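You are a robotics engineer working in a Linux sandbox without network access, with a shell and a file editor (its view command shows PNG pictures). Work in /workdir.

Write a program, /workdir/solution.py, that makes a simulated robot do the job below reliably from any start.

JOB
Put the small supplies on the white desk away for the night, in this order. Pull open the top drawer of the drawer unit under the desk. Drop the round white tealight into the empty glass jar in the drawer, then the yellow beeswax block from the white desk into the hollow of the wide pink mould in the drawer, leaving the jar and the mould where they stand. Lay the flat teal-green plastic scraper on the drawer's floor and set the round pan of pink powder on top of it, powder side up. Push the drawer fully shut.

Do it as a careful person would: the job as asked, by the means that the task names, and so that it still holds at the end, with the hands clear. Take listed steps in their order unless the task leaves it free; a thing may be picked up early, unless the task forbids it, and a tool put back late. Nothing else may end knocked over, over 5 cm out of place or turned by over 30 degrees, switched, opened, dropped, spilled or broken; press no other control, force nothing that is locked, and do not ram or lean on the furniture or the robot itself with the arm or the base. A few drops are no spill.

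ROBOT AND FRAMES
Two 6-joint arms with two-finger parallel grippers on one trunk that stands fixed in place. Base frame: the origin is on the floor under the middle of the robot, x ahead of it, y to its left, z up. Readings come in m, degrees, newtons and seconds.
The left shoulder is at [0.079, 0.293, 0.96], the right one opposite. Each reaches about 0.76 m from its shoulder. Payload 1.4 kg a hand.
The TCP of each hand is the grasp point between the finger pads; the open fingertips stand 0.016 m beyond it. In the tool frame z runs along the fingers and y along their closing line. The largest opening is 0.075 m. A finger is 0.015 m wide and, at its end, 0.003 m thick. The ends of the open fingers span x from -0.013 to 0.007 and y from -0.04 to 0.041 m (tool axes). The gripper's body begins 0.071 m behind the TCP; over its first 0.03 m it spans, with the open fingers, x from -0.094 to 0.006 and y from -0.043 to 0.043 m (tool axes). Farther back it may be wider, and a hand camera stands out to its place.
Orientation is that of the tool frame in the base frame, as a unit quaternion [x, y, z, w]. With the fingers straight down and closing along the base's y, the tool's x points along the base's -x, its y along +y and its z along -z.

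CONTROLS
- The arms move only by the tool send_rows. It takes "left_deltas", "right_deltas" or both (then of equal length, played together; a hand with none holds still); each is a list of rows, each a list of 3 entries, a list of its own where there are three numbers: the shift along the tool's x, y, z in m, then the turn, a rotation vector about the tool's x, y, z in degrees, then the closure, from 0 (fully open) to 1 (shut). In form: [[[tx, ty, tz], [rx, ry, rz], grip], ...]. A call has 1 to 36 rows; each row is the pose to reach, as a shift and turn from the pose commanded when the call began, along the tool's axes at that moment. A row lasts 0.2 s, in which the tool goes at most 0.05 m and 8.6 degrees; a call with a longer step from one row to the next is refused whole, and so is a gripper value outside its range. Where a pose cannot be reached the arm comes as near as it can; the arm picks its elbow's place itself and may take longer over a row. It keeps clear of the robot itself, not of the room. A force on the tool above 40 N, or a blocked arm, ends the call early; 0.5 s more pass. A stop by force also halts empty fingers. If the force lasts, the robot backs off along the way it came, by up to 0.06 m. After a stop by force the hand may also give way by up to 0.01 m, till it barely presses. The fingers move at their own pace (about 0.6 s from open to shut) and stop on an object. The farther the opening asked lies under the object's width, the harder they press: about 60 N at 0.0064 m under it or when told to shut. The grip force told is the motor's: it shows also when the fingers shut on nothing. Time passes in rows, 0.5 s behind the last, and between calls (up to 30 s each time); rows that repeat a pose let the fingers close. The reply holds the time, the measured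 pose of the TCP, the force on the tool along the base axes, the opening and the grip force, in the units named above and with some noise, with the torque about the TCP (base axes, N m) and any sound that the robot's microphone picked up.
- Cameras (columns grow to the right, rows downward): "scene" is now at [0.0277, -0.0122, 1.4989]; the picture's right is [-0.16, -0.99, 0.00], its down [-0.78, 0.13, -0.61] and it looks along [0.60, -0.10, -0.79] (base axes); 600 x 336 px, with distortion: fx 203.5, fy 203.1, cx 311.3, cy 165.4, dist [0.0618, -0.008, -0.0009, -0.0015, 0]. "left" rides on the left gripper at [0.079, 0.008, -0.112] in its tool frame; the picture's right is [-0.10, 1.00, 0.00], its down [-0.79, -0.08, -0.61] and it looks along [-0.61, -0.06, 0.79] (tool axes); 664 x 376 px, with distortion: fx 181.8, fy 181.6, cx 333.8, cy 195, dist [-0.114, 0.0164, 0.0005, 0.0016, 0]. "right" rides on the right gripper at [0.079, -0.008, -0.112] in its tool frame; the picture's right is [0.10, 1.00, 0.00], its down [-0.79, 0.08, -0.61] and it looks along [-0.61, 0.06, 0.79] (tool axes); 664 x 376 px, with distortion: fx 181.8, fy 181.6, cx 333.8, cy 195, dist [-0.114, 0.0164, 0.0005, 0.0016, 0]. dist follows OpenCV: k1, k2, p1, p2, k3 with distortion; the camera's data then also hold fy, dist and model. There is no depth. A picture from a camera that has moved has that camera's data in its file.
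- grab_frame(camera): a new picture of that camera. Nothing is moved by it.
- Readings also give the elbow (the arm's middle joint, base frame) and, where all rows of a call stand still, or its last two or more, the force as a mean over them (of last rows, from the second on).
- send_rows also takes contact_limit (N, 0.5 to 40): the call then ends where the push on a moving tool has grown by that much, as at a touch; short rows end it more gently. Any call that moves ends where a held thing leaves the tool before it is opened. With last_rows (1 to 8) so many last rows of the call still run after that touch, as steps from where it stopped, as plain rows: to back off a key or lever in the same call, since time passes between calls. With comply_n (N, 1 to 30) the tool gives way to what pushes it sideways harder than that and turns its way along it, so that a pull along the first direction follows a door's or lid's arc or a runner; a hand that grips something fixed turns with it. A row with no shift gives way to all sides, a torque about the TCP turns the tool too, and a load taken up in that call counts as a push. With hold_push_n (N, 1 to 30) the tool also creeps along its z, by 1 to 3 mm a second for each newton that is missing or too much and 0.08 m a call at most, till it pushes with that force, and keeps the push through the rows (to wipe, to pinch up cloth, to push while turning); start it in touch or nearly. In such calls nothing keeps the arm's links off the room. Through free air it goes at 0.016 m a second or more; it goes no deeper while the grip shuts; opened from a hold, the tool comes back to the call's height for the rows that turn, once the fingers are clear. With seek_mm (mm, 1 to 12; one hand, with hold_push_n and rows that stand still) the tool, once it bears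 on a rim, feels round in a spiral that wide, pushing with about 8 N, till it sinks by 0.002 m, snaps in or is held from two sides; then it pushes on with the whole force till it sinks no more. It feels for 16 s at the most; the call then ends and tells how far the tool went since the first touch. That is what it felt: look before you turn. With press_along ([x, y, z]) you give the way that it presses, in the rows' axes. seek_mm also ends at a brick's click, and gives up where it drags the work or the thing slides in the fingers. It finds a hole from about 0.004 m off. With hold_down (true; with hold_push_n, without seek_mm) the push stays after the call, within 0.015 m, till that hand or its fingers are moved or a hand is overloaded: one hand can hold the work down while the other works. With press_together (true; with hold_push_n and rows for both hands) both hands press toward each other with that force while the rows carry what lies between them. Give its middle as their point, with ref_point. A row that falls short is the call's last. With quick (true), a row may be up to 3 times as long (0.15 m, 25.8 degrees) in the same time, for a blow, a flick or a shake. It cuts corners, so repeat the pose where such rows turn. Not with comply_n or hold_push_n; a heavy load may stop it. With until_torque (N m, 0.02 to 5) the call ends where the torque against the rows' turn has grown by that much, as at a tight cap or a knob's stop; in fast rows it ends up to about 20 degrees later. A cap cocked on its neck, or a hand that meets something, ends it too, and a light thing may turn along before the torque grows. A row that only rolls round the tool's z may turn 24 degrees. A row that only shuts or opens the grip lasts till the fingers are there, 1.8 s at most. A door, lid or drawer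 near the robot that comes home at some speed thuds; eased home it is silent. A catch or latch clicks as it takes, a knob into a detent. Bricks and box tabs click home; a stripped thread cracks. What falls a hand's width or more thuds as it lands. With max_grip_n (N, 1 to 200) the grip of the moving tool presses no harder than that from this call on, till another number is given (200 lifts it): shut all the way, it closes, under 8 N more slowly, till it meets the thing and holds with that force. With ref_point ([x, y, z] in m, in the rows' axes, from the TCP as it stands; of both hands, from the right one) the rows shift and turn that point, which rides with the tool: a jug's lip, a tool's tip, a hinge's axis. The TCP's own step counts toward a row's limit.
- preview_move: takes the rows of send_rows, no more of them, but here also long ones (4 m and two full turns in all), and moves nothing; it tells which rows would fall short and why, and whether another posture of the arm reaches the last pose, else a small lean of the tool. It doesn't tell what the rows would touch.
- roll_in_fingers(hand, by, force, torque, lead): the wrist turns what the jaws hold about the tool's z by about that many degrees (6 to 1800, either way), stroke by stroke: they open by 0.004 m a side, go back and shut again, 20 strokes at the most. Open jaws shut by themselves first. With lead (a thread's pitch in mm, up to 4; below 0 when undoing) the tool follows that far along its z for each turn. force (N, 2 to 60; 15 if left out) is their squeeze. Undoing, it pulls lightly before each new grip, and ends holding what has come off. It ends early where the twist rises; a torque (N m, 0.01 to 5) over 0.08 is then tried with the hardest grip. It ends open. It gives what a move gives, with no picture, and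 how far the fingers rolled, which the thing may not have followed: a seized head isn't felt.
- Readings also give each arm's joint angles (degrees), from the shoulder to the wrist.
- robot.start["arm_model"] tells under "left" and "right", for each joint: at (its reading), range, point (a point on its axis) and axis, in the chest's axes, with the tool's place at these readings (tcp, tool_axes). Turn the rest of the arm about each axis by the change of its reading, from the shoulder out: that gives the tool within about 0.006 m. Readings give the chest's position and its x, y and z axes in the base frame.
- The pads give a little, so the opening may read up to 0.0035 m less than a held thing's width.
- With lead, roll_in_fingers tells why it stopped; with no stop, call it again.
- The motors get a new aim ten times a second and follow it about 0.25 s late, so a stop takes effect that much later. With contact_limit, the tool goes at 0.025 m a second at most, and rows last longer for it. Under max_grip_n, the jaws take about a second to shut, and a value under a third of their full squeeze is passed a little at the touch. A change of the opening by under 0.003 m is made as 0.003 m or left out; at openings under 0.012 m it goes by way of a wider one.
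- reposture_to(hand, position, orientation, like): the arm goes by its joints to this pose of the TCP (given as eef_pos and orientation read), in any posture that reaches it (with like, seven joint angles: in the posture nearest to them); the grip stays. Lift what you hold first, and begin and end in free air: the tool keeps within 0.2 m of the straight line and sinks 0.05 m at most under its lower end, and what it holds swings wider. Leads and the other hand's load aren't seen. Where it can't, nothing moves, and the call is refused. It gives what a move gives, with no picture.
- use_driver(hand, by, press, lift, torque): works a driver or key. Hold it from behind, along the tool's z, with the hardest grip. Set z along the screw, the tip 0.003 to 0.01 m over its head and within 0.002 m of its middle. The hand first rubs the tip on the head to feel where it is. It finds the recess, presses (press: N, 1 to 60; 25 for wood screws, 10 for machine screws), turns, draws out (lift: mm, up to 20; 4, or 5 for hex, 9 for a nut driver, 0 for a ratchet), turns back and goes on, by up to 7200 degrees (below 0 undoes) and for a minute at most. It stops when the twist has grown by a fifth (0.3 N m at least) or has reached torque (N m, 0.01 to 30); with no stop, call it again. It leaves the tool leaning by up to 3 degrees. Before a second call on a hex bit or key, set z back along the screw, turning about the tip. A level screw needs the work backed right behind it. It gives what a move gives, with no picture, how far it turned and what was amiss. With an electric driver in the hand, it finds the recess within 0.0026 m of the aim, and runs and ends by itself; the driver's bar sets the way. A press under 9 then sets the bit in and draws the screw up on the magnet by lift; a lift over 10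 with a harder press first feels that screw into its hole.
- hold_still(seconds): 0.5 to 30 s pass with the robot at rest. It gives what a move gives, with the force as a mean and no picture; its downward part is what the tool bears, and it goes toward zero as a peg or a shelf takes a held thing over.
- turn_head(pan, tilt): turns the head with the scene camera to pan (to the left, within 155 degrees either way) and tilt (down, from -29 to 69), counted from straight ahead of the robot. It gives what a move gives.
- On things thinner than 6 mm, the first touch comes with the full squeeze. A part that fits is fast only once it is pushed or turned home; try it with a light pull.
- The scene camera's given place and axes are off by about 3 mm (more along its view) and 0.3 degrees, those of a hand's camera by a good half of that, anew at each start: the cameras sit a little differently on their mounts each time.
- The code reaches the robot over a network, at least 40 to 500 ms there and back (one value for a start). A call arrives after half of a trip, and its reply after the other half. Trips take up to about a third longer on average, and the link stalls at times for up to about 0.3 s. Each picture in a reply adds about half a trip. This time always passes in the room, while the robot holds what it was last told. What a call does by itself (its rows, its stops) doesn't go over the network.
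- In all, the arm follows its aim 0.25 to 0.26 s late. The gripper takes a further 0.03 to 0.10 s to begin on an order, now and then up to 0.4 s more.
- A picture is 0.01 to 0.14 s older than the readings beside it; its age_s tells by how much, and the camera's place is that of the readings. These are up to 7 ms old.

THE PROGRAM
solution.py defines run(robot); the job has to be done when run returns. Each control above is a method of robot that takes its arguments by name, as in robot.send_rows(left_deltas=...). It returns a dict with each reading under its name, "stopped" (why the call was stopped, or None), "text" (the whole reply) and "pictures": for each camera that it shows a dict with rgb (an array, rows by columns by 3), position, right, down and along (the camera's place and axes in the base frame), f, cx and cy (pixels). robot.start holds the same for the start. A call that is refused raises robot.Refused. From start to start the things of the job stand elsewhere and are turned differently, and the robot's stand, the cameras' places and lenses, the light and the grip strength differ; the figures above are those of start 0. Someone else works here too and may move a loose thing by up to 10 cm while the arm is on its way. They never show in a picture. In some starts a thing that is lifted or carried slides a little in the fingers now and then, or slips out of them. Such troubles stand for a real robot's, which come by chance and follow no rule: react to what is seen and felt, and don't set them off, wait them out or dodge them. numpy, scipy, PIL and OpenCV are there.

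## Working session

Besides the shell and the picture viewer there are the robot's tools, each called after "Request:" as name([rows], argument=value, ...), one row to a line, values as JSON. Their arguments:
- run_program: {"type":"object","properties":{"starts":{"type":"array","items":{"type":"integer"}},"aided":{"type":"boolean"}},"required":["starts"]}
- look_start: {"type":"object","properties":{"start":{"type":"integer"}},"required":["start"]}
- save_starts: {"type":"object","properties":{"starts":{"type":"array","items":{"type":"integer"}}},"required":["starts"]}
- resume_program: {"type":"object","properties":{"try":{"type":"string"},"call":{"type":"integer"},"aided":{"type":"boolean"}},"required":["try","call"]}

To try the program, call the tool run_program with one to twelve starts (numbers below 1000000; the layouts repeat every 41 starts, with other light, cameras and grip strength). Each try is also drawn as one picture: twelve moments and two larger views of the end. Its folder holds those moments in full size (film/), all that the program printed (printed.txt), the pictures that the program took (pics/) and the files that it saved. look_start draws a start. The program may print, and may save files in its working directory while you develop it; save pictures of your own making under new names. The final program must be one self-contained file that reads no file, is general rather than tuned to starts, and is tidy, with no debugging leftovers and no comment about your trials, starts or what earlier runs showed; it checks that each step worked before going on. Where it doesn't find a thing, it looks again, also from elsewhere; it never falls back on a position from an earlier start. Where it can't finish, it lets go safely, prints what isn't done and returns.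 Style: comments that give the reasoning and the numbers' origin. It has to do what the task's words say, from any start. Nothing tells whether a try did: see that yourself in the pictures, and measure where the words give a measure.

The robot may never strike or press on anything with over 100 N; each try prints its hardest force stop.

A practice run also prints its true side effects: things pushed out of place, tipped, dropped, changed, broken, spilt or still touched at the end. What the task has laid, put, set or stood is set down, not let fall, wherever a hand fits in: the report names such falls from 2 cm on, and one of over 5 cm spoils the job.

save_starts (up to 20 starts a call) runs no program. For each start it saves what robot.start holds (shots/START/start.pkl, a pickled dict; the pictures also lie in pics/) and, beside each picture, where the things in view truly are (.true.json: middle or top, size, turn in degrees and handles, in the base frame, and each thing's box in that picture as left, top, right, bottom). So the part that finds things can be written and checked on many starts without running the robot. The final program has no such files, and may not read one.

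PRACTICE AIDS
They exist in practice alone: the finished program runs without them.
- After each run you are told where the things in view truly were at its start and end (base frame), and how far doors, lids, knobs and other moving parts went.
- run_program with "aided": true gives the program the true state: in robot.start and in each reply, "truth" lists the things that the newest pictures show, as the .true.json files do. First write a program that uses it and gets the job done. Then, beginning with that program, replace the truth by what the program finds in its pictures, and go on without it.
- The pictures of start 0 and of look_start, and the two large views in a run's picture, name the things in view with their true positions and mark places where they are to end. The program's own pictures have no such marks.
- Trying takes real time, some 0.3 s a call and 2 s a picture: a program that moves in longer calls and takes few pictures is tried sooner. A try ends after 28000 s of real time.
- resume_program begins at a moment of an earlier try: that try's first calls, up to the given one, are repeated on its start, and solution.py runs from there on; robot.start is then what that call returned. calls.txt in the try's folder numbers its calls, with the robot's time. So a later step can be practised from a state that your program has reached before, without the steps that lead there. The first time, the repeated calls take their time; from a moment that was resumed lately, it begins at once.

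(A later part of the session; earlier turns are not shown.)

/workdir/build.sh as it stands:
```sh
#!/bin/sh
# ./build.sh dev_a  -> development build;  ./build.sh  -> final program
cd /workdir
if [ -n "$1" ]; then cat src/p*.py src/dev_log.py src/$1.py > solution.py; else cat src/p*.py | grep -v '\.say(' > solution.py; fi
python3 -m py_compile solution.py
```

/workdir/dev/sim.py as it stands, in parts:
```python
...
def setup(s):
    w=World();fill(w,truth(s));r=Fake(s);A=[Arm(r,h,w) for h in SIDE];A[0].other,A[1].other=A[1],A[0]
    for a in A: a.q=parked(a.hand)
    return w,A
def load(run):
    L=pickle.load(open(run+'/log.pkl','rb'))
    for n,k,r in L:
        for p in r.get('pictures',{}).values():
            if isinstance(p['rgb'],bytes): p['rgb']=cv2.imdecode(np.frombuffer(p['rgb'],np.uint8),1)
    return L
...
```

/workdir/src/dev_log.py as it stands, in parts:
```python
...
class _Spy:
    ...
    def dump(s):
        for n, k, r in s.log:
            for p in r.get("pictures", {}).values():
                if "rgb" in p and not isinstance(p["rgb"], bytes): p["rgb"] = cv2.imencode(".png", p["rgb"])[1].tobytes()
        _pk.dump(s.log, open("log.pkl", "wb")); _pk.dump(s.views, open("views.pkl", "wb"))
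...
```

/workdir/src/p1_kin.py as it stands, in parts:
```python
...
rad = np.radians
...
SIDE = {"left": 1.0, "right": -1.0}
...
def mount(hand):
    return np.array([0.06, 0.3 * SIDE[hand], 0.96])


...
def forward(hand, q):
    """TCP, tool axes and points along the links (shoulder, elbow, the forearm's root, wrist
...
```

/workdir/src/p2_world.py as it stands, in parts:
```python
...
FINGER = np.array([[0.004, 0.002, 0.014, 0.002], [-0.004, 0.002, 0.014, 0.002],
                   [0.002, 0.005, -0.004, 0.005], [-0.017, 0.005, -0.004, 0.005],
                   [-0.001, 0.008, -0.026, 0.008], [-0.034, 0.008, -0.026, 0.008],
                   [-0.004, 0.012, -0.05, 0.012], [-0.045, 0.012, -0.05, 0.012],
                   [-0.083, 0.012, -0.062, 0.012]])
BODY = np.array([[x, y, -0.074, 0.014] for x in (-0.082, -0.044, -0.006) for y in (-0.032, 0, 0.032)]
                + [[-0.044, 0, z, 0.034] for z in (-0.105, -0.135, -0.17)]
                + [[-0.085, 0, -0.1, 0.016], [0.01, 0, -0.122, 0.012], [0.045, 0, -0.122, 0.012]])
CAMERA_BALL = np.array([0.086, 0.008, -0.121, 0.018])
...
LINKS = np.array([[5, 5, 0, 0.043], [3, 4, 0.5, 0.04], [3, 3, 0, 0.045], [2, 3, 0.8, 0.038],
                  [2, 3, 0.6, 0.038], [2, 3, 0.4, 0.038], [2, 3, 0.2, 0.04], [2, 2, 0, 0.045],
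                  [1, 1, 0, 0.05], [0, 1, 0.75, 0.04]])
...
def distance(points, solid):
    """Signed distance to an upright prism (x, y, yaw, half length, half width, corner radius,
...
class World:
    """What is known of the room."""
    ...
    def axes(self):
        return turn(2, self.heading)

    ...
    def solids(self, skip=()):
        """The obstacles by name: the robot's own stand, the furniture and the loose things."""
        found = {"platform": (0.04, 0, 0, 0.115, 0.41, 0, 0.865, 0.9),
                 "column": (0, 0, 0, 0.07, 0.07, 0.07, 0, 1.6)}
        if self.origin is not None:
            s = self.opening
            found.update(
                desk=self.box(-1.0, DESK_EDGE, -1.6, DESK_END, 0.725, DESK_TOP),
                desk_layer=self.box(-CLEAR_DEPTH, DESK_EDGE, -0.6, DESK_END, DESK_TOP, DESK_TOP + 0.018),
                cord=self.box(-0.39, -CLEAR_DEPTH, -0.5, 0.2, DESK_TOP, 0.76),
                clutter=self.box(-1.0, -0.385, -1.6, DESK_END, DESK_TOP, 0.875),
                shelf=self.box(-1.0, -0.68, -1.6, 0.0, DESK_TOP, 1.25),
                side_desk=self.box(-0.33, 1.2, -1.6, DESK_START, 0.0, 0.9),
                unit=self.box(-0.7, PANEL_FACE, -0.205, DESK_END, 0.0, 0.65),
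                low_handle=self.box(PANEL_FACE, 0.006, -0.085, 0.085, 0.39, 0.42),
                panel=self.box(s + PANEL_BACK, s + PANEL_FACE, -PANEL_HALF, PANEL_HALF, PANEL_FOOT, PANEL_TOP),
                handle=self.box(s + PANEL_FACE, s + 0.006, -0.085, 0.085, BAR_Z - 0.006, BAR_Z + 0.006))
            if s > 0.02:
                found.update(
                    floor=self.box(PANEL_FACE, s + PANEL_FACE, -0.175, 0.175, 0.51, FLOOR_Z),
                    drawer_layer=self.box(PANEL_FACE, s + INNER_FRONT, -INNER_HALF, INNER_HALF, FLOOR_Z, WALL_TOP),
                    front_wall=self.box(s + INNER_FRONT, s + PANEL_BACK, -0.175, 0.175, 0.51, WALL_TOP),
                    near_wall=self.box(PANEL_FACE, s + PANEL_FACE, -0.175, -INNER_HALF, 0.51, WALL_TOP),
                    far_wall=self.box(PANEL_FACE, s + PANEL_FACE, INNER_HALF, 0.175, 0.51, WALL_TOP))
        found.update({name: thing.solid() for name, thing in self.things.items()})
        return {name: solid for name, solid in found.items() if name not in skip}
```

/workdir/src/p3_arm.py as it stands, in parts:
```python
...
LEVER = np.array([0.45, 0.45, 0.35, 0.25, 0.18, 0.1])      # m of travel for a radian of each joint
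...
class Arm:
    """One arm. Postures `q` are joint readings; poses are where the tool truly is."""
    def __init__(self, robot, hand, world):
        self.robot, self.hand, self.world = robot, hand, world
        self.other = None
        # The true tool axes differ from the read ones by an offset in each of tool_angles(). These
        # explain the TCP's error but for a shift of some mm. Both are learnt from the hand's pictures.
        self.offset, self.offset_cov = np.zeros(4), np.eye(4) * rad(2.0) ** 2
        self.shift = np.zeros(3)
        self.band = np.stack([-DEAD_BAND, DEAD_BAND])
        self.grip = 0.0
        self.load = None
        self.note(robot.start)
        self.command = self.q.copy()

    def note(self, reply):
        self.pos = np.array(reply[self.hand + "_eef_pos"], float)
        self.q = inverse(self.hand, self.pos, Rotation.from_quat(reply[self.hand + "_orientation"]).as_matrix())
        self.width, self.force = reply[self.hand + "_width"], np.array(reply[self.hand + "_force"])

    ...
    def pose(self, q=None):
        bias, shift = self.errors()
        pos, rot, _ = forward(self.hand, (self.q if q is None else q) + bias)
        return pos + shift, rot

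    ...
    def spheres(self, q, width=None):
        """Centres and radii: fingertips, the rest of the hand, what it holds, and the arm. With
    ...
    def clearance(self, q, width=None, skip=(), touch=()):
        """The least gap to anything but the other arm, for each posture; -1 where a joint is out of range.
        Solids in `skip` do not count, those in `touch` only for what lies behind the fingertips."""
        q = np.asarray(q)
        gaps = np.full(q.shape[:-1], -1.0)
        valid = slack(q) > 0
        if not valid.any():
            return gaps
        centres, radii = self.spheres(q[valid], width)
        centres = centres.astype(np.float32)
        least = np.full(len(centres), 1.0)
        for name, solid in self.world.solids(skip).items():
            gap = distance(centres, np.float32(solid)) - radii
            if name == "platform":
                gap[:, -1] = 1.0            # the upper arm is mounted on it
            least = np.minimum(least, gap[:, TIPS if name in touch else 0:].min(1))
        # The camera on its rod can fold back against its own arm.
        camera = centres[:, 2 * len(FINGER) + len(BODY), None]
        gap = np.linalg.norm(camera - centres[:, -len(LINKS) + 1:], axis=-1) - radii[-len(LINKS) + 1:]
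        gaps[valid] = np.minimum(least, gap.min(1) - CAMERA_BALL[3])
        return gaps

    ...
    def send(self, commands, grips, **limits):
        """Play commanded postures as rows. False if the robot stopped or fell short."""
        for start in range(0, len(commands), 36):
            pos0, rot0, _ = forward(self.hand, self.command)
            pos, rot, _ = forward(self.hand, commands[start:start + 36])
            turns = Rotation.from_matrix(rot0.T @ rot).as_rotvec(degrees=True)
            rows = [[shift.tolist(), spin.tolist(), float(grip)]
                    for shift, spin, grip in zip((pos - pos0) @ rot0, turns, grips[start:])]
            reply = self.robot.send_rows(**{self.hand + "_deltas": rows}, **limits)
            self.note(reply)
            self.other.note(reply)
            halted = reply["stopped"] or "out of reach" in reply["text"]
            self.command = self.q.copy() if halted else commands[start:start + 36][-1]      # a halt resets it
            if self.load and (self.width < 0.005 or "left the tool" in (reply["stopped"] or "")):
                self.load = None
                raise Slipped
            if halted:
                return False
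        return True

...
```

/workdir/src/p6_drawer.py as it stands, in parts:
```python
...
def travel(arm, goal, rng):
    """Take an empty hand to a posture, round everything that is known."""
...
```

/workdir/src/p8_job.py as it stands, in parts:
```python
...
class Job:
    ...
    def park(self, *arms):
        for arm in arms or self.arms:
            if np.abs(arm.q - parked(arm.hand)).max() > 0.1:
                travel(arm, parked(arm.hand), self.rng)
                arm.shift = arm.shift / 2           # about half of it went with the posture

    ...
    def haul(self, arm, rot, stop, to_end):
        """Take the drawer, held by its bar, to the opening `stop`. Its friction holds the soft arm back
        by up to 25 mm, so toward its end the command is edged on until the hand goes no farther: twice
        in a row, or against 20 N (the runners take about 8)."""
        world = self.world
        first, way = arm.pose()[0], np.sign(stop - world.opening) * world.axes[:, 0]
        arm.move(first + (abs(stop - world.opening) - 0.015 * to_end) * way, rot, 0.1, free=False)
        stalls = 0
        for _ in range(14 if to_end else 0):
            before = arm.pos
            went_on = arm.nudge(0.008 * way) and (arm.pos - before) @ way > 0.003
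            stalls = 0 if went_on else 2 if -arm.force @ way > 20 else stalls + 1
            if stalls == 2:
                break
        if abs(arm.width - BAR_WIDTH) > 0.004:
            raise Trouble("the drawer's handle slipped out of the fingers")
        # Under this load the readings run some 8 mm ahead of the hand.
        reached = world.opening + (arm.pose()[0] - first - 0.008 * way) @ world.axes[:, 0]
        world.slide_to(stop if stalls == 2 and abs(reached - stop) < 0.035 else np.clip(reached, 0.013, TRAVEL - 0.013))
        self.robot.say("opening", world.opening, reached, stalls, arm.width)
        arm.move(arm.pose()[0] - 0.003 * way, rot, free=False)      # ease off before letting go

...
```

```bash
cd /workdir && cat > /tmp/u7.py <<'E'
exec(open('/workdir/dev/sim.py').read())
seen=set()
for f in sorted(glob.glob('runs/*/log.pkl')):
    L=pickle.load(open(f,'rb'));R=type('R',(),{'start':L[0][2]});w=World();A=[Arm(R,h,w) for h in SIDE];A[0].other,A[1].other=A[1],A[0];last=-9
    for i,(n,k,r) in enumerate(L):
        if "robot's body" in r.get('text','') and n=='send_rows':
            h='left' if 'left_deltas' in k else 'right';a=A[h=='right'];a.note(r)
            if i-last>3:
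                c,rr=a.spheres(a.q);g=distance(c,w.solids()['platform'])-rr;g[-1]=1
                cam=c[2*len(FINGER)+len(BODY)]
                print(f.split('/')[1],i,h[0],np.degrees(a.q).round(),'plat',g.argmin()-len(g),round(g.min(),3),c[g.argmin()],'col',round((distance(c,w.solids()['column'])-rr).min(),3),'camarm',(np.linalg.norm(cam-c[-len(LINKS):],axis=1)-rr[-len(LINKS):]-.018).round(3))
            last=i
E
python3 /tmp/u7.py | cut -c1-230 | head -30; grep -l preview_move runs/*/* 2>/dev/null | head; grep -h -m3 -i 'preview' runs/00*/calls.txt | head
```

```text
runs/004_start0/calls.txt
runs/004_start0/solution.py
11 6.4 s preview_moveTraceback (most recent call last):
  File "/tmp/u7.py", line 4, in <module>
    L=pickle.load(open(f,'rb'));R=type('R',(),{'start':L[0][2]});w=World();A=[Arm(R,h,w) for h in SIDE];A[0].other,A[1].other=A[1],A[0];last=-9
                                                       ~~~~^^^
IndexError: tuple index out of range
```

View /workdir/runs/014_start3/film.png

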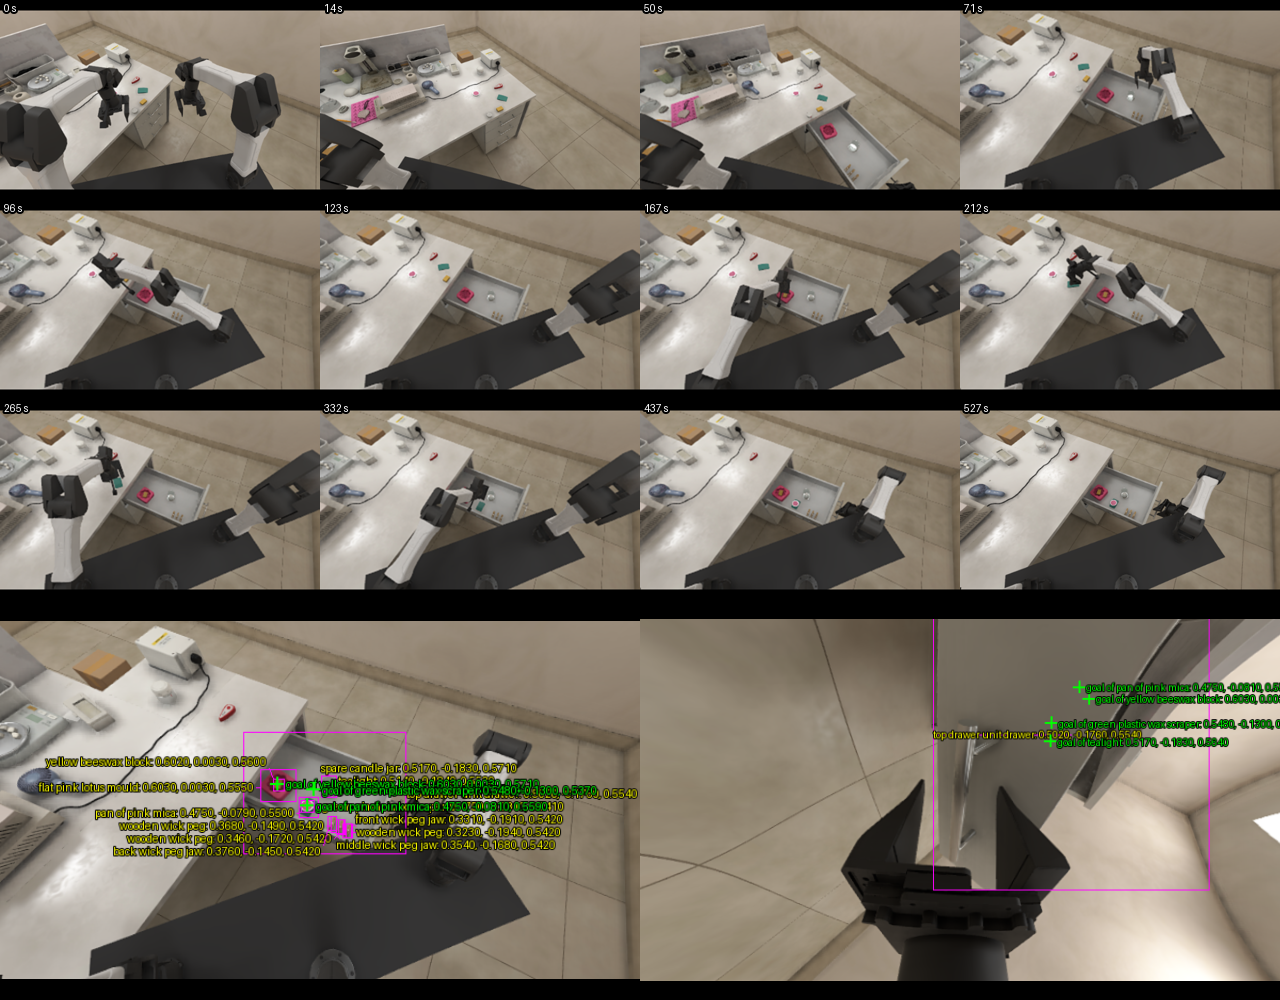

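```bash
cd /workdir && sed -i "s#runs/\*/log.pkl#runs/01*/log.pkl#" /tmp/u7.py && python3 /tmp/u7.py | cut -c1-230 | head -30; grep -n -i -B1 -A3 preview runs/004_start0/solution.py | head -20; grep -i -m2 -A6 'preview\|would' runs/004_start0/printed.txt | cut -c1-600
```

```text
014_start11 94 l [  35.    7.  137.   47.   28. -102.] plat -30 0.013 [0.167 0.431 0.89 ] col 0.226 camarm [0.079 0.109 0.135 0.178 0.218 0.261 0.303 0.343 0.326 0.285]
014_start22 245 l [ 60.  84. 132. -33. -49.  11.] plat -7 0.067 [0.17  0.487 0.795] col 0.268 camarm [0.126 0.098 0.117 0.173 0.221 0.27  0.316 0.36  0.354 0.326]
014_start22 261 l [ 58.  85. 131. -36. -49.   8.] plat -7 0.068 [0.175 0.481 0.789] col 0.266 camarm [0.126 0.097 0.115 0.171 0.219 0.268 0.314 0.358 0.353 0.327]
014_start22 276 l [ 59.  83. 132. -34. -49.   9.] plat -7 0.067 [0.173 0.487 0.796] col 0.272 camarm [0.126 0.097 0.116 0.171 0.219 0.268 0.315 0.359 0.353 0.325]
014_start22 290 l [ 59.  83. 132. -33. -49.  10.] plat -7 0.067 [0.173 0.488 0.797] col 0.272 camarm [0.126 0.098 0.117 0.172 0.22  0.269 0.315 0.359 0.353 0.325]
014_start22 303 l [ 60.  82. 133. -31. -50.  12.] plat -7 0.064 [0.168 0.489 0.802] col 0.267 camarm [0.125 0.099 0.118 0.173 0.221 0.269 0.316 0.36  0.353 0.324]
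014_start22 319 l [ 59.  83. 132. -33. -49.  10.] plat -7 0.068 [0.173 0.488 0.796] col 0.271 camarm [0.126 0.098 0.117 0.172 0.22  0.269 0.315 0.359 0.353 0.325]
014_start3 223 r [-53.  84. 131. -45.  49.  -1.] plat -7 0.067 [ 0.192 -0.476  0.792] col 0.288 camarm [0.127 0.094 0.11  0.166 0.214 0.263 0.31  0.354 0.351 0.328]
014_start3 238 r [-53.  84. 130. -44.  49.  -1.] plat -7 0.068 [ 0.194 -0.476  0.792] col 0.286 camarm [0.127 0.094 0.11  0.165 0.214 0.263 0.309 0.353 0.35  0.327]
014_start3 252 r [-53.  84. 130. -44.  49.  -1.] plat -7 0.068 [ 0.194 -0.476  0.791] col 0.285 camarm [0.127 0.094 0.11  0.166 0.214 0.263 0.31  0.354 0.35  0.327]
014_start3 266 r [-51.  85. 131. -46.  49.   2.] plat -7 0.067 [ 0.199 -0.469  0.79 ] col 0.282 camarm [0.127 0.093 0.108 0.164 0.212 0.261 0.308 0.351 0.349 0.326]
014_start3 280 r [-53.  83. 131. -44.  50.  -1.] plat -7 0.066 [ 0.195 -0.476  0.796] col 0.286 camarm [0.127 0.094 0.11  0.165 0.214 0.262 0.309 0.353 0.35  0.326]
014_start3 294 r [-51.  84. 131. -44.  51.   1.] plat -7 0.067 [ 0.198 -0.473  0.794] col 0.285 camarm [0.127 0.093 0.109 0.164 0.212 0.261 0.307 0.351 0.348 0.324]
014_start3 303 r [-52.  83. 131. -43.  51.   0.] plat -7 0.065 [ 0.196 -0.475  0.797] col 0.285 camarm [0.127 0.093 0.109 0.164 0.213 0.261 0.308 0.352 0.348 0.324]
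014_start4 208 r [-51.  85. 130. -44.  48.   2.] plat -7 0.068 [ 0.197 -0.471  0.789] col 0.279 camarm [0.127 0.093 0.109 0.164 0.212 0.261 0.308 0.351 0.348 0.325]
014_start4 222 r [-52.  84. 130. -42.  48.   1.] plat -7 0.069 [ 0.196 -0.475  0.791] col 0.281 camarm [0.127 0.094 0.109 0.164 0.213 0.261 0.308 0.352 0.348 0.324]
014_start4 233 r [-58.  79. 132. -32.  49.  -9.] plat -7 0.065 [ 0.181 -0.493  0.81 ] col 0.285 camarm [0.126 0.097 0.116 0.17  0.219 0.267 0.314 0.357 0.35  0.322]
014_start4 251 r [-53.  83. 131. -40.  48.  -1.] plat -7 0.067 [ 0.194 -0.479  0.796] col 0.284 camarm [0.127 0.094 0.11  0.166 0.214 0.263 0.309 0.353 0.349 0.324]
014_start4 262 r [-59.  78. 133. -30.  49. -10.] plat -7 0.064 [ 0.176 -0.497  0.816] col 0.287 camarm [0.126 0.098 0.117 0.172 0.22  0.268 0.315 0.358 0.351 0.321]
014_start4 276 r [-52.  83. 131. -42.  48.   0.] plat -7 0.066 [ 0.195 -0.476  0.795] col 0.282 camarm [0.127 0.094 0.109 0.164 0.213 0.261 0.308 0.352 0.348 0.323]
57-    r=robot.grab_frame(camera='left');LOG.append(('pic',r))
58:    r=robot.preview_move(right_deltas=[[[0,0,0.2],[0,0,0],0]]);print(r['text']);print(r.keys())
59-    pickle.dump(LOG,open('log.pkl','wb'))
right hand would fall short: row 1 (row 1: joint 2 at its end (1 is at the shoulder); short by 0.121 m and 0.0 degrees; no clear posture reaches the last pose from here)
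dict_keys(['stopped', 'text', 'right hand would fall short', 'truth', 'pictures'])
```

```bash
cd /workdir && cat > src/dev_c.py <<'E'
def run(robot):
    import re
    job = Job(robot); job.park(); arm = job.arms[1]; rng = np.random.default_rng(1)
    travel(arm, rad([0, 30, 90, 30, 0, 0]), job.rng)
    out = []
    def preview(Q):
        pos0, rot0, _ = forward(arm.hand, arm.command); pos, rot, _ = forward(arm.hand, Q)
        turns = Rotation.from_matrix(rot0.T @ rot).as_rotvec(degrees=True)
        rows = [[s.tolist(), t.tolist(), 0.0] for s, t in zip((pos - pos0) @ rot0, turns)]
        try: return robot.preview_move(right_deltas=rows)["text"]
        except robot.Refused as e: return "REFUSED " + str(e)
    while len(out) < 700:
        q = rng.uniform(rad([-95, -10, 70, -85, -80, -115]), rad([95, 115, 168, 85, 80, 115]))
        p, r, _ = forward(arm.hand, q)
        if not (0.5 < p[2] < 1.0 and r[2, 2] < 0.1 and np.linalg.norm((p - mount(arm.hand))[:2]) < 0.4): continue
        Q = arm.command + (np.r_[np.linspace(0, .4, 7)[1:], np.linspace(.4, 1, 31)[1:]])[:, None] * (q - arm.command)
        out.append((Q, preview(Q)))
    _pk.dump(out, open("probe.pkl", "wb")); print(out[0][1][:300])
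E
./build.sh dev_c
```

```text
(no output)
```

Request:
run_program(starts=[0], aided=true)

```text
start 0: the program ran to its end; ended at 60 s after 703 calls; force stops 0; side effects: none; picture: runs/015_start0/film.png
truly, at the start (base frame, m): top drawer unit drawer middle [0.84, 0.162, 0.554], slid to 0.0 (shut 0.0, open 0.535); tealight middle [0.496, 0.151, 0.758], turned -144.0 degrees; yellow beeswax block middle [0.725, 0.203, 0.758], turned 144.0 degrees; green plastic wax scraper middle [0.712, 0.298, 0.753], turned 61.0 degrees; pan of pink mica middle [0.56, 0.299, 0.756], turned 38.0 degrees
truly, at the end (base frame, m): top drawer unit drawer middle [0.84, 0.162, 0.554], slid to 0.0 (shut 0.0, open 0.535); tealight middle [0.496, 0.151, 0.758], turned -144.0 degrees; yellow beeswax block middle [0.725, 0.203, 0.758], turned 144.0 degrees; green plastic wax scraper middle [0.712, 0.298, 0.753], turned 61.0 degrees; pan of pink mica middle [0.56, 0.299, 0.756], turned 38.0 degrees
truly, parts that move: top drawer unit drawer slides from 0 (shut) to 535 (open) mm: 0 at the start, 0 to 0 on the way, 0 at the end
every row is in reach
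```

```bash
cd /workdir && cat > /tmp/u8.py <<'E'
exec(open('/workdir/dev/sim.py').read())
import re,collections
P=pickle.load(open('runs/015_start0/probe.pkl','rb'))
print(collections.Counter(re.sub(r'[\d.]+','#',t)[:110] for Q,t in P).most_common(8))
w,A=setup(0);w=World();a=A[1];a.world=w
good=[];bad=[]
for Q,t in P:
    m=re.search(r'\(row (\d+): ([^;]*)',t)
    if not m: good.append(Q);continue
    k=int(m.group(1))-1;good.append(Q[:k])
    bad.append((Q[k],m.group(2),Q[k-1]))
good=np.vstack(good);pickle.dump((good,bad),open('/tmp/probe.pkl','wb'))
print(collections.Counter(b[1] for b in bad))
B=np.array([b[0] for b in bad if 'body' in b[1]]);cb=a.clearance(B);cg=a.clearance(good)
print('bad clearance pct',np.percentile(cb,[0,10,25,50,75,90,100]));print('good',np.percentile(cg,[0,.1,1,5]))
for q,c in sorted(zip(B.tolist(),cb),key=lambda x:-x[1])[:40:2]:
    q=np.array(q);cc,rr=a.spheres(q);g=distance(cc,w.solids()['platform'])-rr;g[-1]=1
    print(np.degrees(q).round(),round(c,3),g.argmin()-len(g),cc[g.argmin()],round(g.min(),3))
E
python3 /tmp/u8.py
```

```text
[('every row is in reach', 316), ("right hand would fall short: row #, #, #, #, #, #, #, #, # (row #: the arm would meet the robot's body; short ", 25), ('right hand would fall short: row #, #, #, #, #, #, #, #, #, #, #, #, #, #, # (row #: the arm would meet the ro', 22), ("right hand would fall short: row #, #, #, #, #, #, #, #, #, #, #, #, # (row #: the arm would meet the robot's ", 22), ("right hand would fall short: row #, #, #, #, #, # (row #: the arm would meet the robot's body; short by # m an", 20), ('right hand would fall short: row #, #, #, #, #, #, #, #, #, #, #, #, #, #, #, #, #, #, # (row #: the arm would', 19), ('right hand would fall short: row #, #, #, #, #, #, #, #, #, #, #, #, #, #, #, #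 (row #: the arm would meet the', 19), ('right hand would fall short: row #, #, #, #, #, #, #, #, #, #, #, #, #, #, #, #, #, # (row #: the arm would me', 18)]
Counter({"the arm would meet the robot's body": 382, 'joint 6 at its end (1 is at the shoulder)': 2})
bad clearance pct [-0.039 -0.004  0.01   0.026  0.045  0.061  0.079]
good [-0.05  -0.03  -0.     0.032]
[-57. 103. 110.  56.  31.  66.] 0.079 -2 [ 0.212 -0.532  0.903] 0.085
[ 28.  77. 121.  56.  46. -80.] 0.075 -28 [ 0.133 -0.14   0.778] 0.075
[-23.  98. 138. -35. -22.  98.] 0.073 -7 [ 0.2   -0.359  0.764] 0.073
[  5. 101. 141. -57.  30. -65.] 0.071 -7 [ 0.196 -0.289  0.764] 0.071
[ 45.  48. 118.  29.  37. -31.] 0.071 -28 [ 0.196 -0.001  0.793] 0.071
[-43.  70. 120.  42. -31.  44.] 0.069 -11 [ 0.167 -0.332  0.778] 0.069
[ -5.  67. 137.   9. -33.  17.] 0.069 -11 [ 0.101 -0.302  0.778] 0.069
[-51.  72. 129.  43. -36. -80.] 0.069 -9 [ 0.189 -0.461  0.775] 0.069
[  6.  83. 112.  42. -45.  16.] 0.068 -11 [ 0.163 -0.302  0.779] 0.068
[ 22.  97. 139.  -8. -29. -70.] 0.068 -7 [ 0.2   -0.243  0.769] 0.068
[ 20.  98. 135.   5.  34.  39.] 0.068 -11 [ 0.037 -0.214  0.779] 0.068
[-43.  94. 131. -11.  17. -21.] 0.067 -6 [ 0.223 -0.452  0.797] 0.067
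[-36.  95. 134.  11. -21.  10.] 0.067 -6 [ 0.233 -0.425  0.796] 0.067
[  4.  91. 141.  -0.  -8. -67.] 0.067 -7 [ 0.225 -0.289  0.787] 0.067
[ -6.  67. 142.  -9.  27.  47.] 0.065 -11 [ 0.155 -0.209  0.782] 0.065
[-31.  91. 138. -17.  12.  25.] 0.064 -7 [ 0.21 -0.39  0.78] 0.064
[-14.  94. 141. -58. -61.  76.] 0.064 -7 [ 0.213 -0.338  0.782] 0.064
[ 14.  93. 142. -29. -29.  38.] 0.062 -7 [ 0.214 -0.26   0.784] 0.062
[-15.  79. 114.  46. -23.  29.] 0.062 -11 [ 0.169 -0.293  0.787] 0.062
[-42.  91. 134. -15.  53.  -4.] 0.061 -6 [ 0.227 -0.45   0.81 ] 0.061
```

```bash
cd /workdir && cat > /tmp/u9.py <<'E'
exec(open('/workdir/dev/sim.py').read())
from scipy.optimize import minimize
good,bad=pickle.load(open('/tmp/probe.pkl','rb'))
w,A=setup(0);w=World();a=A[1];a.world=w
B=np.array([b[0] for b in bad if 'body' in b[1]]);G=np.array([b[2] for b in bad if 'body' in b[1]])
g=good[a.clearance(good)<.09];g=g[::4];G=np.vstack([G,g])
cB,rr=a.spheres(B);cG,_=a.spheres(G)
def self_gap(c):
    cam=c[:,2*len(FINGER)+len(BODY),None];return (np.linalg.norm(cam-c[:,-len(LINKS)+1:],axis=-1)-rr[-len(LINKS)+1:]).min(1)-.018
def gaps(c,x):
    g=distance(c,((x[0]+x[1])/2,0,0,(x[1]-x[0])/2,x[2],x[5],x[3],x[4]))-rr;g[:,-1]=1
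    g2=distance(c,(0,0,0,x[6],x[7],0,0,1.6))-rr
    return g.min(1),g2.min(1),g.argmin(1)
def loss(x):
    b=np.minimum(*gaps(cB,x)[:2]);g=np.minimum(*gaps(cG,x)[:2])
    return np.log1p((np.maximum(b,0)/.004)**2).sum()+.5*np.log1p((np.minimum(g,0)/.004)**2).sum()
x=np.array([-.1,.18,.43,.8,.91,0,.09,.09]);r=minimize(loss,x,method='Powell',options=dict(maxfev=1500,xtol=1e-3));x=r.x;print(x,r.fun)
b1,b2,k=gaps(cB,x);b=np.minimum(b1,b2);g=np.minimum(*gaps(cG,x)[:2])
print(np.percentile(b,[0,10,25,50,75,90,95,98,100]),np.percentile(g,[0,1,5,10]),(b2<b1).sum())
sg=self_gap(cB)
for i in np.argsort(-b)[:22]: print(np.degrees(B[i]).round(),round(b[i],3),k[i]-len(rr),cB[i,k[i]],'cam',round(sg[i],3))
E
python3 /tmp/u9.py
```

```text
[-2.307  0.162  0.432  0.789  0.856  0.003 -3.528  0.09 ] 123.99357477893747
[-0.019 -0.009 -0.007 -0.004 -0.001  0.003  0.014  0.032  0.093] [-0.009 -0.004  0.001  0.003] 0
[ 27. 107. 104.  43. -68. -75.] 0.093 -2 [ 0.303 -0.176  0.884] cam 0.034
[-62.  86. 112.  34.  30.  89.] 0.076 -9 [ 0.173 -0.509  0.704] cam 0.078
[-57. 103. 110.  56.  31.  66.] 0.057 -31 [ 0.138 -0.284  0.721] cam 0.079
[56. 84. 98. 33.  1. 73.] 0.05 -7 [ 0.25  -0.022  0.791] cam 0.096
[ 47. 102.  96. -22.  66.  64.] 0.05 -2 [ 0.249 -0.096  0.906] cam 0.046
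[ 22.  90. 126.  36. -53. -97.] 0.043 -32 [ 0.172 -0.385  0.735] cam 0.053
[-49.  -5. 144.  76. -43. -76.] 0.04 -27 [ 0.121 -0.449  0.905] cam 0.065
[-79.   3. 146.  36. -51.  19.] 0.034 -32 [ 0.039 -0.478  0.854] cam 0.098
[ 57.  87. 104.  35.  47. -68.] 0.031 -7 [ 0.229 -0.044  0.77 ] cam 0.113
[ 58.  82. 105.  17.  44. -55.] 0.029 -7 [ 0.229 -0.032  0.793] cam 0.111
[ 52.  85. 114.  -8.  29.  39.] 0.029 -7 [ 0.228 -0.081  0.78 ] cam 0.085
[-27.  63. 125.  58.  67.  81.] 0.028 -27 [ 0.202 -0.286  0.804] cam 0.036
[-46.   7. 140.  54.  47.  -5.] 0.027 -31 [ 0.19  -0.362  0.884] cam 0.096
[ 39.  10. 139.  52. -43.  24.] 0.027 -32 [ 0.201 -0.23   0.859] cam 0.101
[ 45.  73. 113.  25.  68.  75.] 0.021 -11 [ 0.201 -0.037  0.83 ] cam 0.036
[ 60.  72. 106.   3.  -4.  70.] 0.019 -8 [ 0.226 -0.007  0.796] cam 0.098
[ 55. 105.  84.  70.  54. -40.] 0.018 -2 [ 0.219 -0.075  0.893] cam 0.109
[ 58.  99. 105.  22. -52.  96.] 0.016 -6 [ 0.207 -0.069  0.758] cam 0.115
[ 54. 107. 105.  47. -18.  65.] 0.016 -2 [ 0.222 -0.081  0.883] cam 0.104
[ 61.  99.  95. -61. -47. -92.] 0.014 -5 [ 0.214 -0.024  0.81 ] cam 0.06
[-53.  91. 128.  14.  58.  81.] 0.01 -7 [ 0.183 -0.466  0.766] cam 0.047
[-23.  98. 138. -35. -22.  98.] 0.007 -8 [ 0.163 -0.344  0.737] cam 0.107
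```

```bash
cd /workdir && cat >> /tmp/u9.py <<'E'
print('---')
def gaps(c,x):
    g=distance(c,(0,0,0,x[0],x[1],0,x[2],x[3]))-rr;g[:,-1]=1
    g2=distance(c,(0,0,0,x[4],x[5],min(x[4],x[5],abs(x[6])),x[7],x[8]))-rr
    return g.min(1),g2.min(1),g.argmin(1),g2.argmin(1)
x=np.array([.162,.432,.789,.9,.22,.1,.02,.5,.95]);r=minimize(loss,x,method='Nelder-Mead',options=dict(maxfev=1200));x=r.x;print(x,r.fun)
b1,b2,k,k2=gaps(cB,x);b=np.minimum(b1,b2);g=np.minimum(*gaps(cG,x)[:2])
print(np.percentile(b,[0,10,25,50,75,90,95,98,100]),np.percentile(g,[0,1,5,10]),(b2<b1).sum(),'good cam',np.percentile(self_gap(cG),[0,1,5]))
for i in np.argsort(-b)[:14]: print(np.degrees(B[i]).round(),round(b1[i],3),k[i]-len(rr),cB[i,k[i]],round(b2[i],3),cB[i,k2[i]],'cam',round(sg[i],3),cB[i,2*len(FINGER)+len(BODY)])
E
python3 /tmp/u9.py | sed -n '/---/,$p'
```

```text
---
[0.161 0.431 0.788 0.857 0.07  0.11  0.02  0.681 0.886] 111.88369124231276
[-0.02  -0.009 -0.007 -0.004 -0.001  0.002  0.006  0.028  0.094] [-0.011 -0.005  0.     0.003] 13 good cam [0.012 0.038 0.061]
[ 27. 107. 104.  43. -68. -75.] 0.094 -2 [ 0.303 -0.176  0.884] 0.148 [ 0.173 -0.238  0.622] cam 0.034 [ 0.295 -0.28   0.674]
[-62.  86. 112.  34.  30.  89.] 0.076 -9 [ 0.173 -0.509  0.704] 0.252 [ 0.191 -0.323  0.635] cam 0.078 [ 0.285 -0.432  0.705]
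[-57. 103. 110.  56.  31.  66.] 0.056 -31 [ 0.138 -0.284  0.721] 0.136 [ 0.141 -0.22   0.71 ] cam 0.079 [ 0.24  -0.352  0.723]
[ 47. 102.  96. -22.  66.  64.] 0.05 -2 [ 0.249 -0.096  0.906] 0.045 [ 0.13  -0.096  0.66 ] cam 0.046 [ 0.13  -0.096  0.66 ]
[ 22.  90. 126.  36. -53. -97.] 0.042 -32 [ 0.172 -0.385  0.735] 0.148 [ 0.185 -0.251  0.654] cam 0.053 [ 0.285 -0.334  0.703]
[-49.  -5. 144.  76. -43. -76.] 0.04 -27 [ 0.121 -0.449  0.905] 0.258 [ 0.076 -0.372  0.947] cam 0.065 [ 0.078 -0.511  1.073]
[-79.   3. 146.  36. -51.  19.] 0.035 -32 [ 0.039 -0.478  0.854] 0.251 [ 0.06  -0.375  0.928] cam 0.098 [ 0.06  -0.375  0.928]
[-27.  63. 125.  58.  67.  81.] 0.028 -27 [ 0.202 -0.286  0.804] 0.215 [ 0.202 -0.286  0.804] cam 0.036 [ 0.361 -0.353  0.866]
[ 39.  10. 139.  52. -43.  24.] 0.028 -32 [ 0.201 -0.23   0.859] 0.149 [ 0.118 -0.248  0.955] cam 0.101 [ 0.118 -0.248  0.955]
[-46.   7. 140.  54.  47.  -5.] 0.027 -31 [ 0.19  -0.362  0.884] 0.242 [ 0.126 -0.339  0.986] cam 0.096 [ 0.126 -0.339  0.986]
[ 58.  82. 105.  17.  44. -55.] 0.03 -7 [ 0.229 -0.032  0.793] 0.025 [ 0.096 -0.026  0.654] cam 0.111 [ 0.193 -0.179  0.605]
[ 58.  99. 105.  22. -52.  96.] 0.016 -6 [ 0.207 -0.069  0.758] 0.071 [ 0.185 -0.104  0.669] cam 0.115 [ 0.069 -0.202  0.525]
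[ 54. 107. 105.  47. -18.  65.] 0.016 -2 [ 0.222 -0.081  0.883] 0.077 [ 0.176 -0.142  0.643] cam 0.104 [ 0.004 -0.216  0.673]
[ 61.  99.  95. -61. -47. -92.] 0.015 -5 [ 0.214 -0.024  0.81 ] 0.066 [ 0.165 -0.112  0.929] cam 0.06 [ 0.312 -0.1    0.668]
```

```bash
cd /workdir && cat > /tmp/sub.py <<'E'
def sub(f,a,b,n=1):
    f='/workdir/src/'+f
    import glob
    f=glob.glob(f+'*')[0]
    s=open(f).read();assert s.count(a)>=1,(f,a);assert n!=1 or s.count(a)==1,(f,a,s.count(a));open(f,'w').write(s.replace(a,b))
E
python3 - <<'E'
exec(open('/tmp/sub.py').read())
sub('p2','''        """The obstacles by name: the robot's own stand, the furniture and the loose things."""
        found = {"platform": (0.04, 0, 0, 0.115, 0.41, 0, 0.865, 0.9),
                 "column": (0, 0, 0, 0.07, 0.07, 0.07, 0, 1.6)}
''','''        """The obstacles by name: the furniture, the loose things and the robot's own stand, which is
        as large as preview_move shows it to be."""
        found = {"platform": (0, 0, 0, 0.16, 0.43, 0, 0.789, 0.9), "column": (0, 0, 0, 0.08, 0.11, 0.02, 0, 1.6)}
        found.update({hand + "_foot": (*mount(hand)[:2], 0, 0.06, 0.06, 0.06, 0.9, 1.0) for hand in SIDE})
''')
sub('p3','''            if name == "platform":
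                gap[:, -1] = 1.0            # the upper arm is mounted on it
''','''            if name in ("platform", self.hand + "_foot"):
                gap[:, -1] = 1.0            # the upper arm is mounted on it
''')
sub('p3','''        gaps[valid] = np.minimum(least, gap.min(1) - CAMERA_BALL[3])
''','''        for barred in self.barred:
            least = np.minimum(least, np.abs((q[valid] - barred) * LEVER).sum(1) / 4 - 0.015)
        gaps[valid] = np.minimum(least, gap.min(1) - CAMERA_BALL[3] - 0.025)
''')
sub('p3','''        self.load = None
        self.note(robot.start)
''','''        self.load = None
        self.barred = []                    # postures at which the robot would not go on, for fear of meeting itself
        self.note(robot.start)
''')
sub('p3','''            if self.load and (self.width''','''            if "would meet" in reply["text"]:
                self.barred.append(self.q)
            if self.load and (self.width''')
sub('p8','''        stalls = 0
        for _ in range(14 if to_end else 0):
''','''        stalls = 0
        for _ in range(14 if to_end and len(arm.barred) == barred else 0):
''')
sub('p8','''        first, way = arm.pose()[0], np.sign(stop - world.opening) * world.axes[:, 0]
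''','''        first, way, barred = arm.pose()[0], np.sign(stop - world.opening) * world.axes[:, 0], len(arm.barred)
''')
E
cat /tmp/t5.py; python3 /tmp/t5.py 2>&1 | cut -c1-200 | head -50; python3 /tmp/t4.py | cut -c1-150
```

```text
exec(open('/workdir/dev/sim.py').read())
print(tilt_of(pointing(.3,.4)),heading_of(pointing(.3,.4)))
from collections import Counter
C=Counter()
for s in range(40):
    w,A=setup(s);o=[]
    for goal in (TRAVEL,0):
        while abs(w.opening-goal)>.01:
            p=plan_slide(A,w,goal)
            if p is None: o.append('NONE');break
            o.append(f"{p[0].hand[0]}{p[3]:.2f}");w.slide_to(p[3])
    C[(round(np.degrees(w.heading)/45)*45,' '.join(o))]+=1
for k in sorted(C): print(k,C[k])
0.4 0.3
(-135, 'l0.12 r0.54 r0.15 l0.00') 5
(-135, 'l0.18 r0.54 r0.24 l0.00') 1
(-135, 'r0.15 r0.54 r0.12 l0.00') 1
(-135, 'r0.54 r0.00') 1
(-135, 'r0.54 r0.12 r0.00') 8
(-90, 'l0.15 r0.54 r0.18 l0.00') 1
(-90, 'l0.18 r0.54 r0.18 l0.00') 3
(-90, 'l0.24 r0.54 r0.21 l0.00') 2
(-90, 'l0.27 r0.54 r0.30 l0.00') 3
(-90, 'r0.54 r0.00') 5
(-90, 'r0.54 r0.15 l0.00') 3
(90, 'r0.09 l0.54 l0.18 r0.00') 1
(90, 'r0.18 l0.54 l0.15 r0.00') 2
(90, 'r0.21 l0.54 l0.18 r0.00') 1
(90, 'r0.21 l0.54 l0.24 r0.00') 1
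(90, 'r0.24 l0.54 l0.27 r0.00') 1
(135, 'l0.54 l0.15 l0.00') 1
0 -135 t r35/35 | b l50/50 | drags l 0.17 t30 | s l25/25 | p l25/25 1s
1 -135 dragt l 0.13 t5 | t r60/60 | b l50/50 | s l40/40 | p l20/20 2s
2 -135 t l30/30 | b l40/40 | drags l 0.25 t50 | s l10/10 | p l10/10 1s
3 -135 t r40/40 | b r45/45 | drags l 0.25 t45 | s l35/35 | p-stage l45/45 | p r45/45 1s
4 -135 t r45/45 | b r60/60 | drags l 0.25 t45 | s l25/25 | p l25/25 1s
5 -90 t l15/15 | b l45/45 | s l25/25 | p l10/10 0s
6 -135 t r40/40 | b l40/40 | s-stage l45/45 | s l25/25 | p l25/25 1s
7 90 t r15/15 | b r40/40 | s r15/15 | p r45/45 0s
8 -90 t l25/25 | b l40/40 | s l10/10 | p l10/10 0s
9 -90 t l10/10 | b l45/45 | s l10/10 | p l10/10 1s
10 -135 t r55/55 | b r55/55 | s l30/30 | p l20/20 0s
11 -90 t l15/15 | b l40/40 | drags l 0.05 t0 | s l10/10 | p l0/0 1s
12 -135 t r60/60 | b r60/60 | s l35/35 | p l25/25 0s
13 90 t r10/10 | b r45/45 | s r10/10 | p r10/10 1s
14 90 t r10/10 | b r40/40 | s r10/10 | p r25/25 0s
15 -90 t l20/20 | b l40/40 | s l20/20 | p l10/10 1s
16 -90 t l30/30 | b l45/45 | s l25/25 | p l10/10 0s
17 -135 t-stage l10/10 | t r50/50 | b r60/60 | drags l 0.25 t30 | s l25/25 | p l25/25 1s
18 -90 t l30/30 | b l40/40 | s l15/15 | p l10/10 0s
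19 -135 t r50/50 | b l50/50 | s l40/40 | p l30/30 0s
20 90 t r25/25 | b r45/45 | s r30/30 | p r50/50 0s
21 -135 t r55/55 | dragb r 0.17 t55 | b l40/40 | drags l 0.25 t45 | s l20/20 | p l30/30 1s
22 135 t l60/60 | b r50/55 | drags r 0.21 t40 | s r15/15 | p r40/40 1s
23 -90 t l30/30 | b l45/45 | s l10/10 | p l10/10 0s
24 -90 t l25/25 | b l40/40 | s l20/20 | p l10/10 0s
25 -90 t l15/15 | b l40/40 | s l10/10 | p l10/10 0s
26 90 t r30/30 | b r45/45 | s r30/30 | p r25/25 0s
27 -135 t l50/50 | b l45/45 | s l40/40 | p l20/20 0s
28 90 t r10/10 | b r45/45 | s r10/10 | p r45/45 0s
29 -90 t l25/25 | b l45/45 | s l20/20 | p l10/10 0s
30 -135 t r50/50 | b l45/45 | s l15/15 | p l15/15 0s
31 -135 t r60/60 | b r40/40 | s l25/25 | p l25/25 0s
32 -135 t r55/55 | b l50/50 | s l15/15 | p l15/15 0s
33 -90 t l15/15 | b l40/40 | s l10/10 | p l10/10 1s
34 -90 t l35/35 | b l40/40 | s l15/15 | p l-5/-5 0s
35 -90 t l25/25 | b l40/40 | s l10/10 | p l10/10 0s
36 -90 t l30/30 | b l45/45 | s l10/10 | p l10/10 0s
37 -90 t l25/25 | b l40/40 | s l-15/-15 | p l-25/-25 0s
38 -90 t r55/55 | b l40/40 | s l10/10 | p l10/10 0s
39 -135 t r35/35 | b r50/50 | drags l 0.17 t10 | s l25/25 | p l25/25 1s
```

```bash
cd /workdir && for s in 1 5 6; do echo == $s; grep -m1 -B6 -A4 'passed its limit' runs/014_start$s/trace.txt | cut -c1-130; done; grep -h '^!!' runs/014_start{1,2,5,6}/trace.txt | grep -v 'stops so far\|click' | cut -c1-200
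```

```text
== 1
  #190 387.2 l n=14 [0.6331, 0.024, 0.5579] F[-15.7, 4.9, 11.3] w=0.0119 g=39.1  
  #191 388.4 l n=3 [0.638, 0.0287, 0.5583] F[-11.7, 2.8, 8.3] w=0.0119 g=39.4  
  #192 389.7 l n=3 [0.6463, 0.0375, 0.5582] F[-10.6, 4.1, 9.4] w=0.0119 g=38.7  
  #193 391.0 l n=3 [0.652, 0.0427, 0.5576] F[-13.3, 5.7, 10.9] w=0.0118 g=38.9  ['heard: click']
!! 193  ['heard: click']
  #194 392.3 l n=3 [0.6536, 0.0425, 0.5575] F[-11.9, 1.4, 8.0] w=0.0118 g=39.6  
  #195 393.5 l n=3 [0.653, 0.0421, 0.558] F[-7.9, 3.1, 6.4] w=0.0118 g=38.6 stopped in row 3 (left hand): the force on the tool pa
!! 195 stopped in row 3 (left hand): the force on the tool passed its limit at 40 N (the readings are from after the stop); the co
opening 0.0 0.005120656966138198 2 0.0118
  #196 394.8 l n=3 [0.6511, 0.0393, 0.5583] F[0.3, -0.3, 2.2] w=0.0118 g=38.9  ['stops so far: 1, the hardest at 40 N']
!! 196  ['stops so far: 1, the hardest at 40 N']
== 5
  #138 247.0 l n=2 [0.3722, 0.0831, 0.5611] F[-2.2, 1.1, 2.7] w=0.049 g=20.7  
  #139 247.9 l n=2 [0.3732, 0.083, 0.5582] F[-2.1, 1.8, 3.3] w=0.049 g=21.6  
  #140 248.9 l n=2 [0.3729, 0.0834, 0.5575] F[0.2, -2.0, 5.0] w=0.049 g=20.4  
  #141 249.8 l n=2 [0.3721, 0.0833, 0.5563] F[-1.3, 1.1, 10.4] w=0.049 g=20.7  
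borne True [-0.0014 -0.0009  0.0028]
release 0.049 [-0.0014 -0.0009  0.0028]
  #142 250.7 l n=3 [0.3706, 0.0841, 0.5545] F[-0.5, 0.1, 0.1] w=0.063 g=0.0 stopped in row 1 (left hand): the force on the tool pa
!! 142 stopped in row 1 (left hand): the force on the tool passed its limit at 40 N (the readings are from after the stop); the co
  #143 253.1 l n=9 [0.378, 0.0849, 0.641] F[0.6, -0.5, -3.4] w=0.063 g=0.0  ['stops so far: 1, the hardest at 40 N']
!! 143  ['stops so far: 1, the hardest at 40 N']
  #144 254.4 l n=3 [0.3774, 0.0853, 0.6407] F[1.8, -2.0, -2.4] w=0.075 g=0.1  ['stops so far: 1, the hardest at 40 N']
== 6
  #240 519.7 r n=7 [0.4951, -0.1393, 0.5625] F[-0.5, -1.1, 3.2] w=0.0103 g=38.4  
held 0.0103 [ 0.0096  0.0095 -0.003 ] [ 0.     -0.0007 -0.0015]
  #241 523.7 r n=15 [0.6188, -0.0124, 0.5643] F[-8.4, -3.3, 8.2] w=0.0103 g=38.8  
  #242 525.3 r n=3 [0.6245, -0.0058, 0.5644] F[-6.3, -4.4, 5.7] w=0.0103 g=38.6  
  #243 526.8 r n=3 [0.6295, -0.0008, 0.5646] F[-16.5, -9.9, 16.4] w=0.0103 g=38.9  ['heard: click']
!! 243  ['heard: click']
  #244 528.4 r n=3 [0.6314, 0.0003, 0.5629] F[-2.3, -1.3, 2.0] w=0.01 g=36.5 stopped in row 3 (right hand): the force on the tool 
!! 244 stopped in row 3 (right hand): the force on the tool passed its limit at 40 N (the readings are from after the stop); the c
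  #245 529.9 r n=3 [0.6318, 0.001, 0.5602] F[-17.8, -11.9, 18.7] w=0.0098 g=36.0  ['stops so far: 1, the hardest at 40 N']
!! 245  ['stops so far: 1, the hardest at 40 N']
opening 0.0 0.003744553007143603 2 0.0098
```

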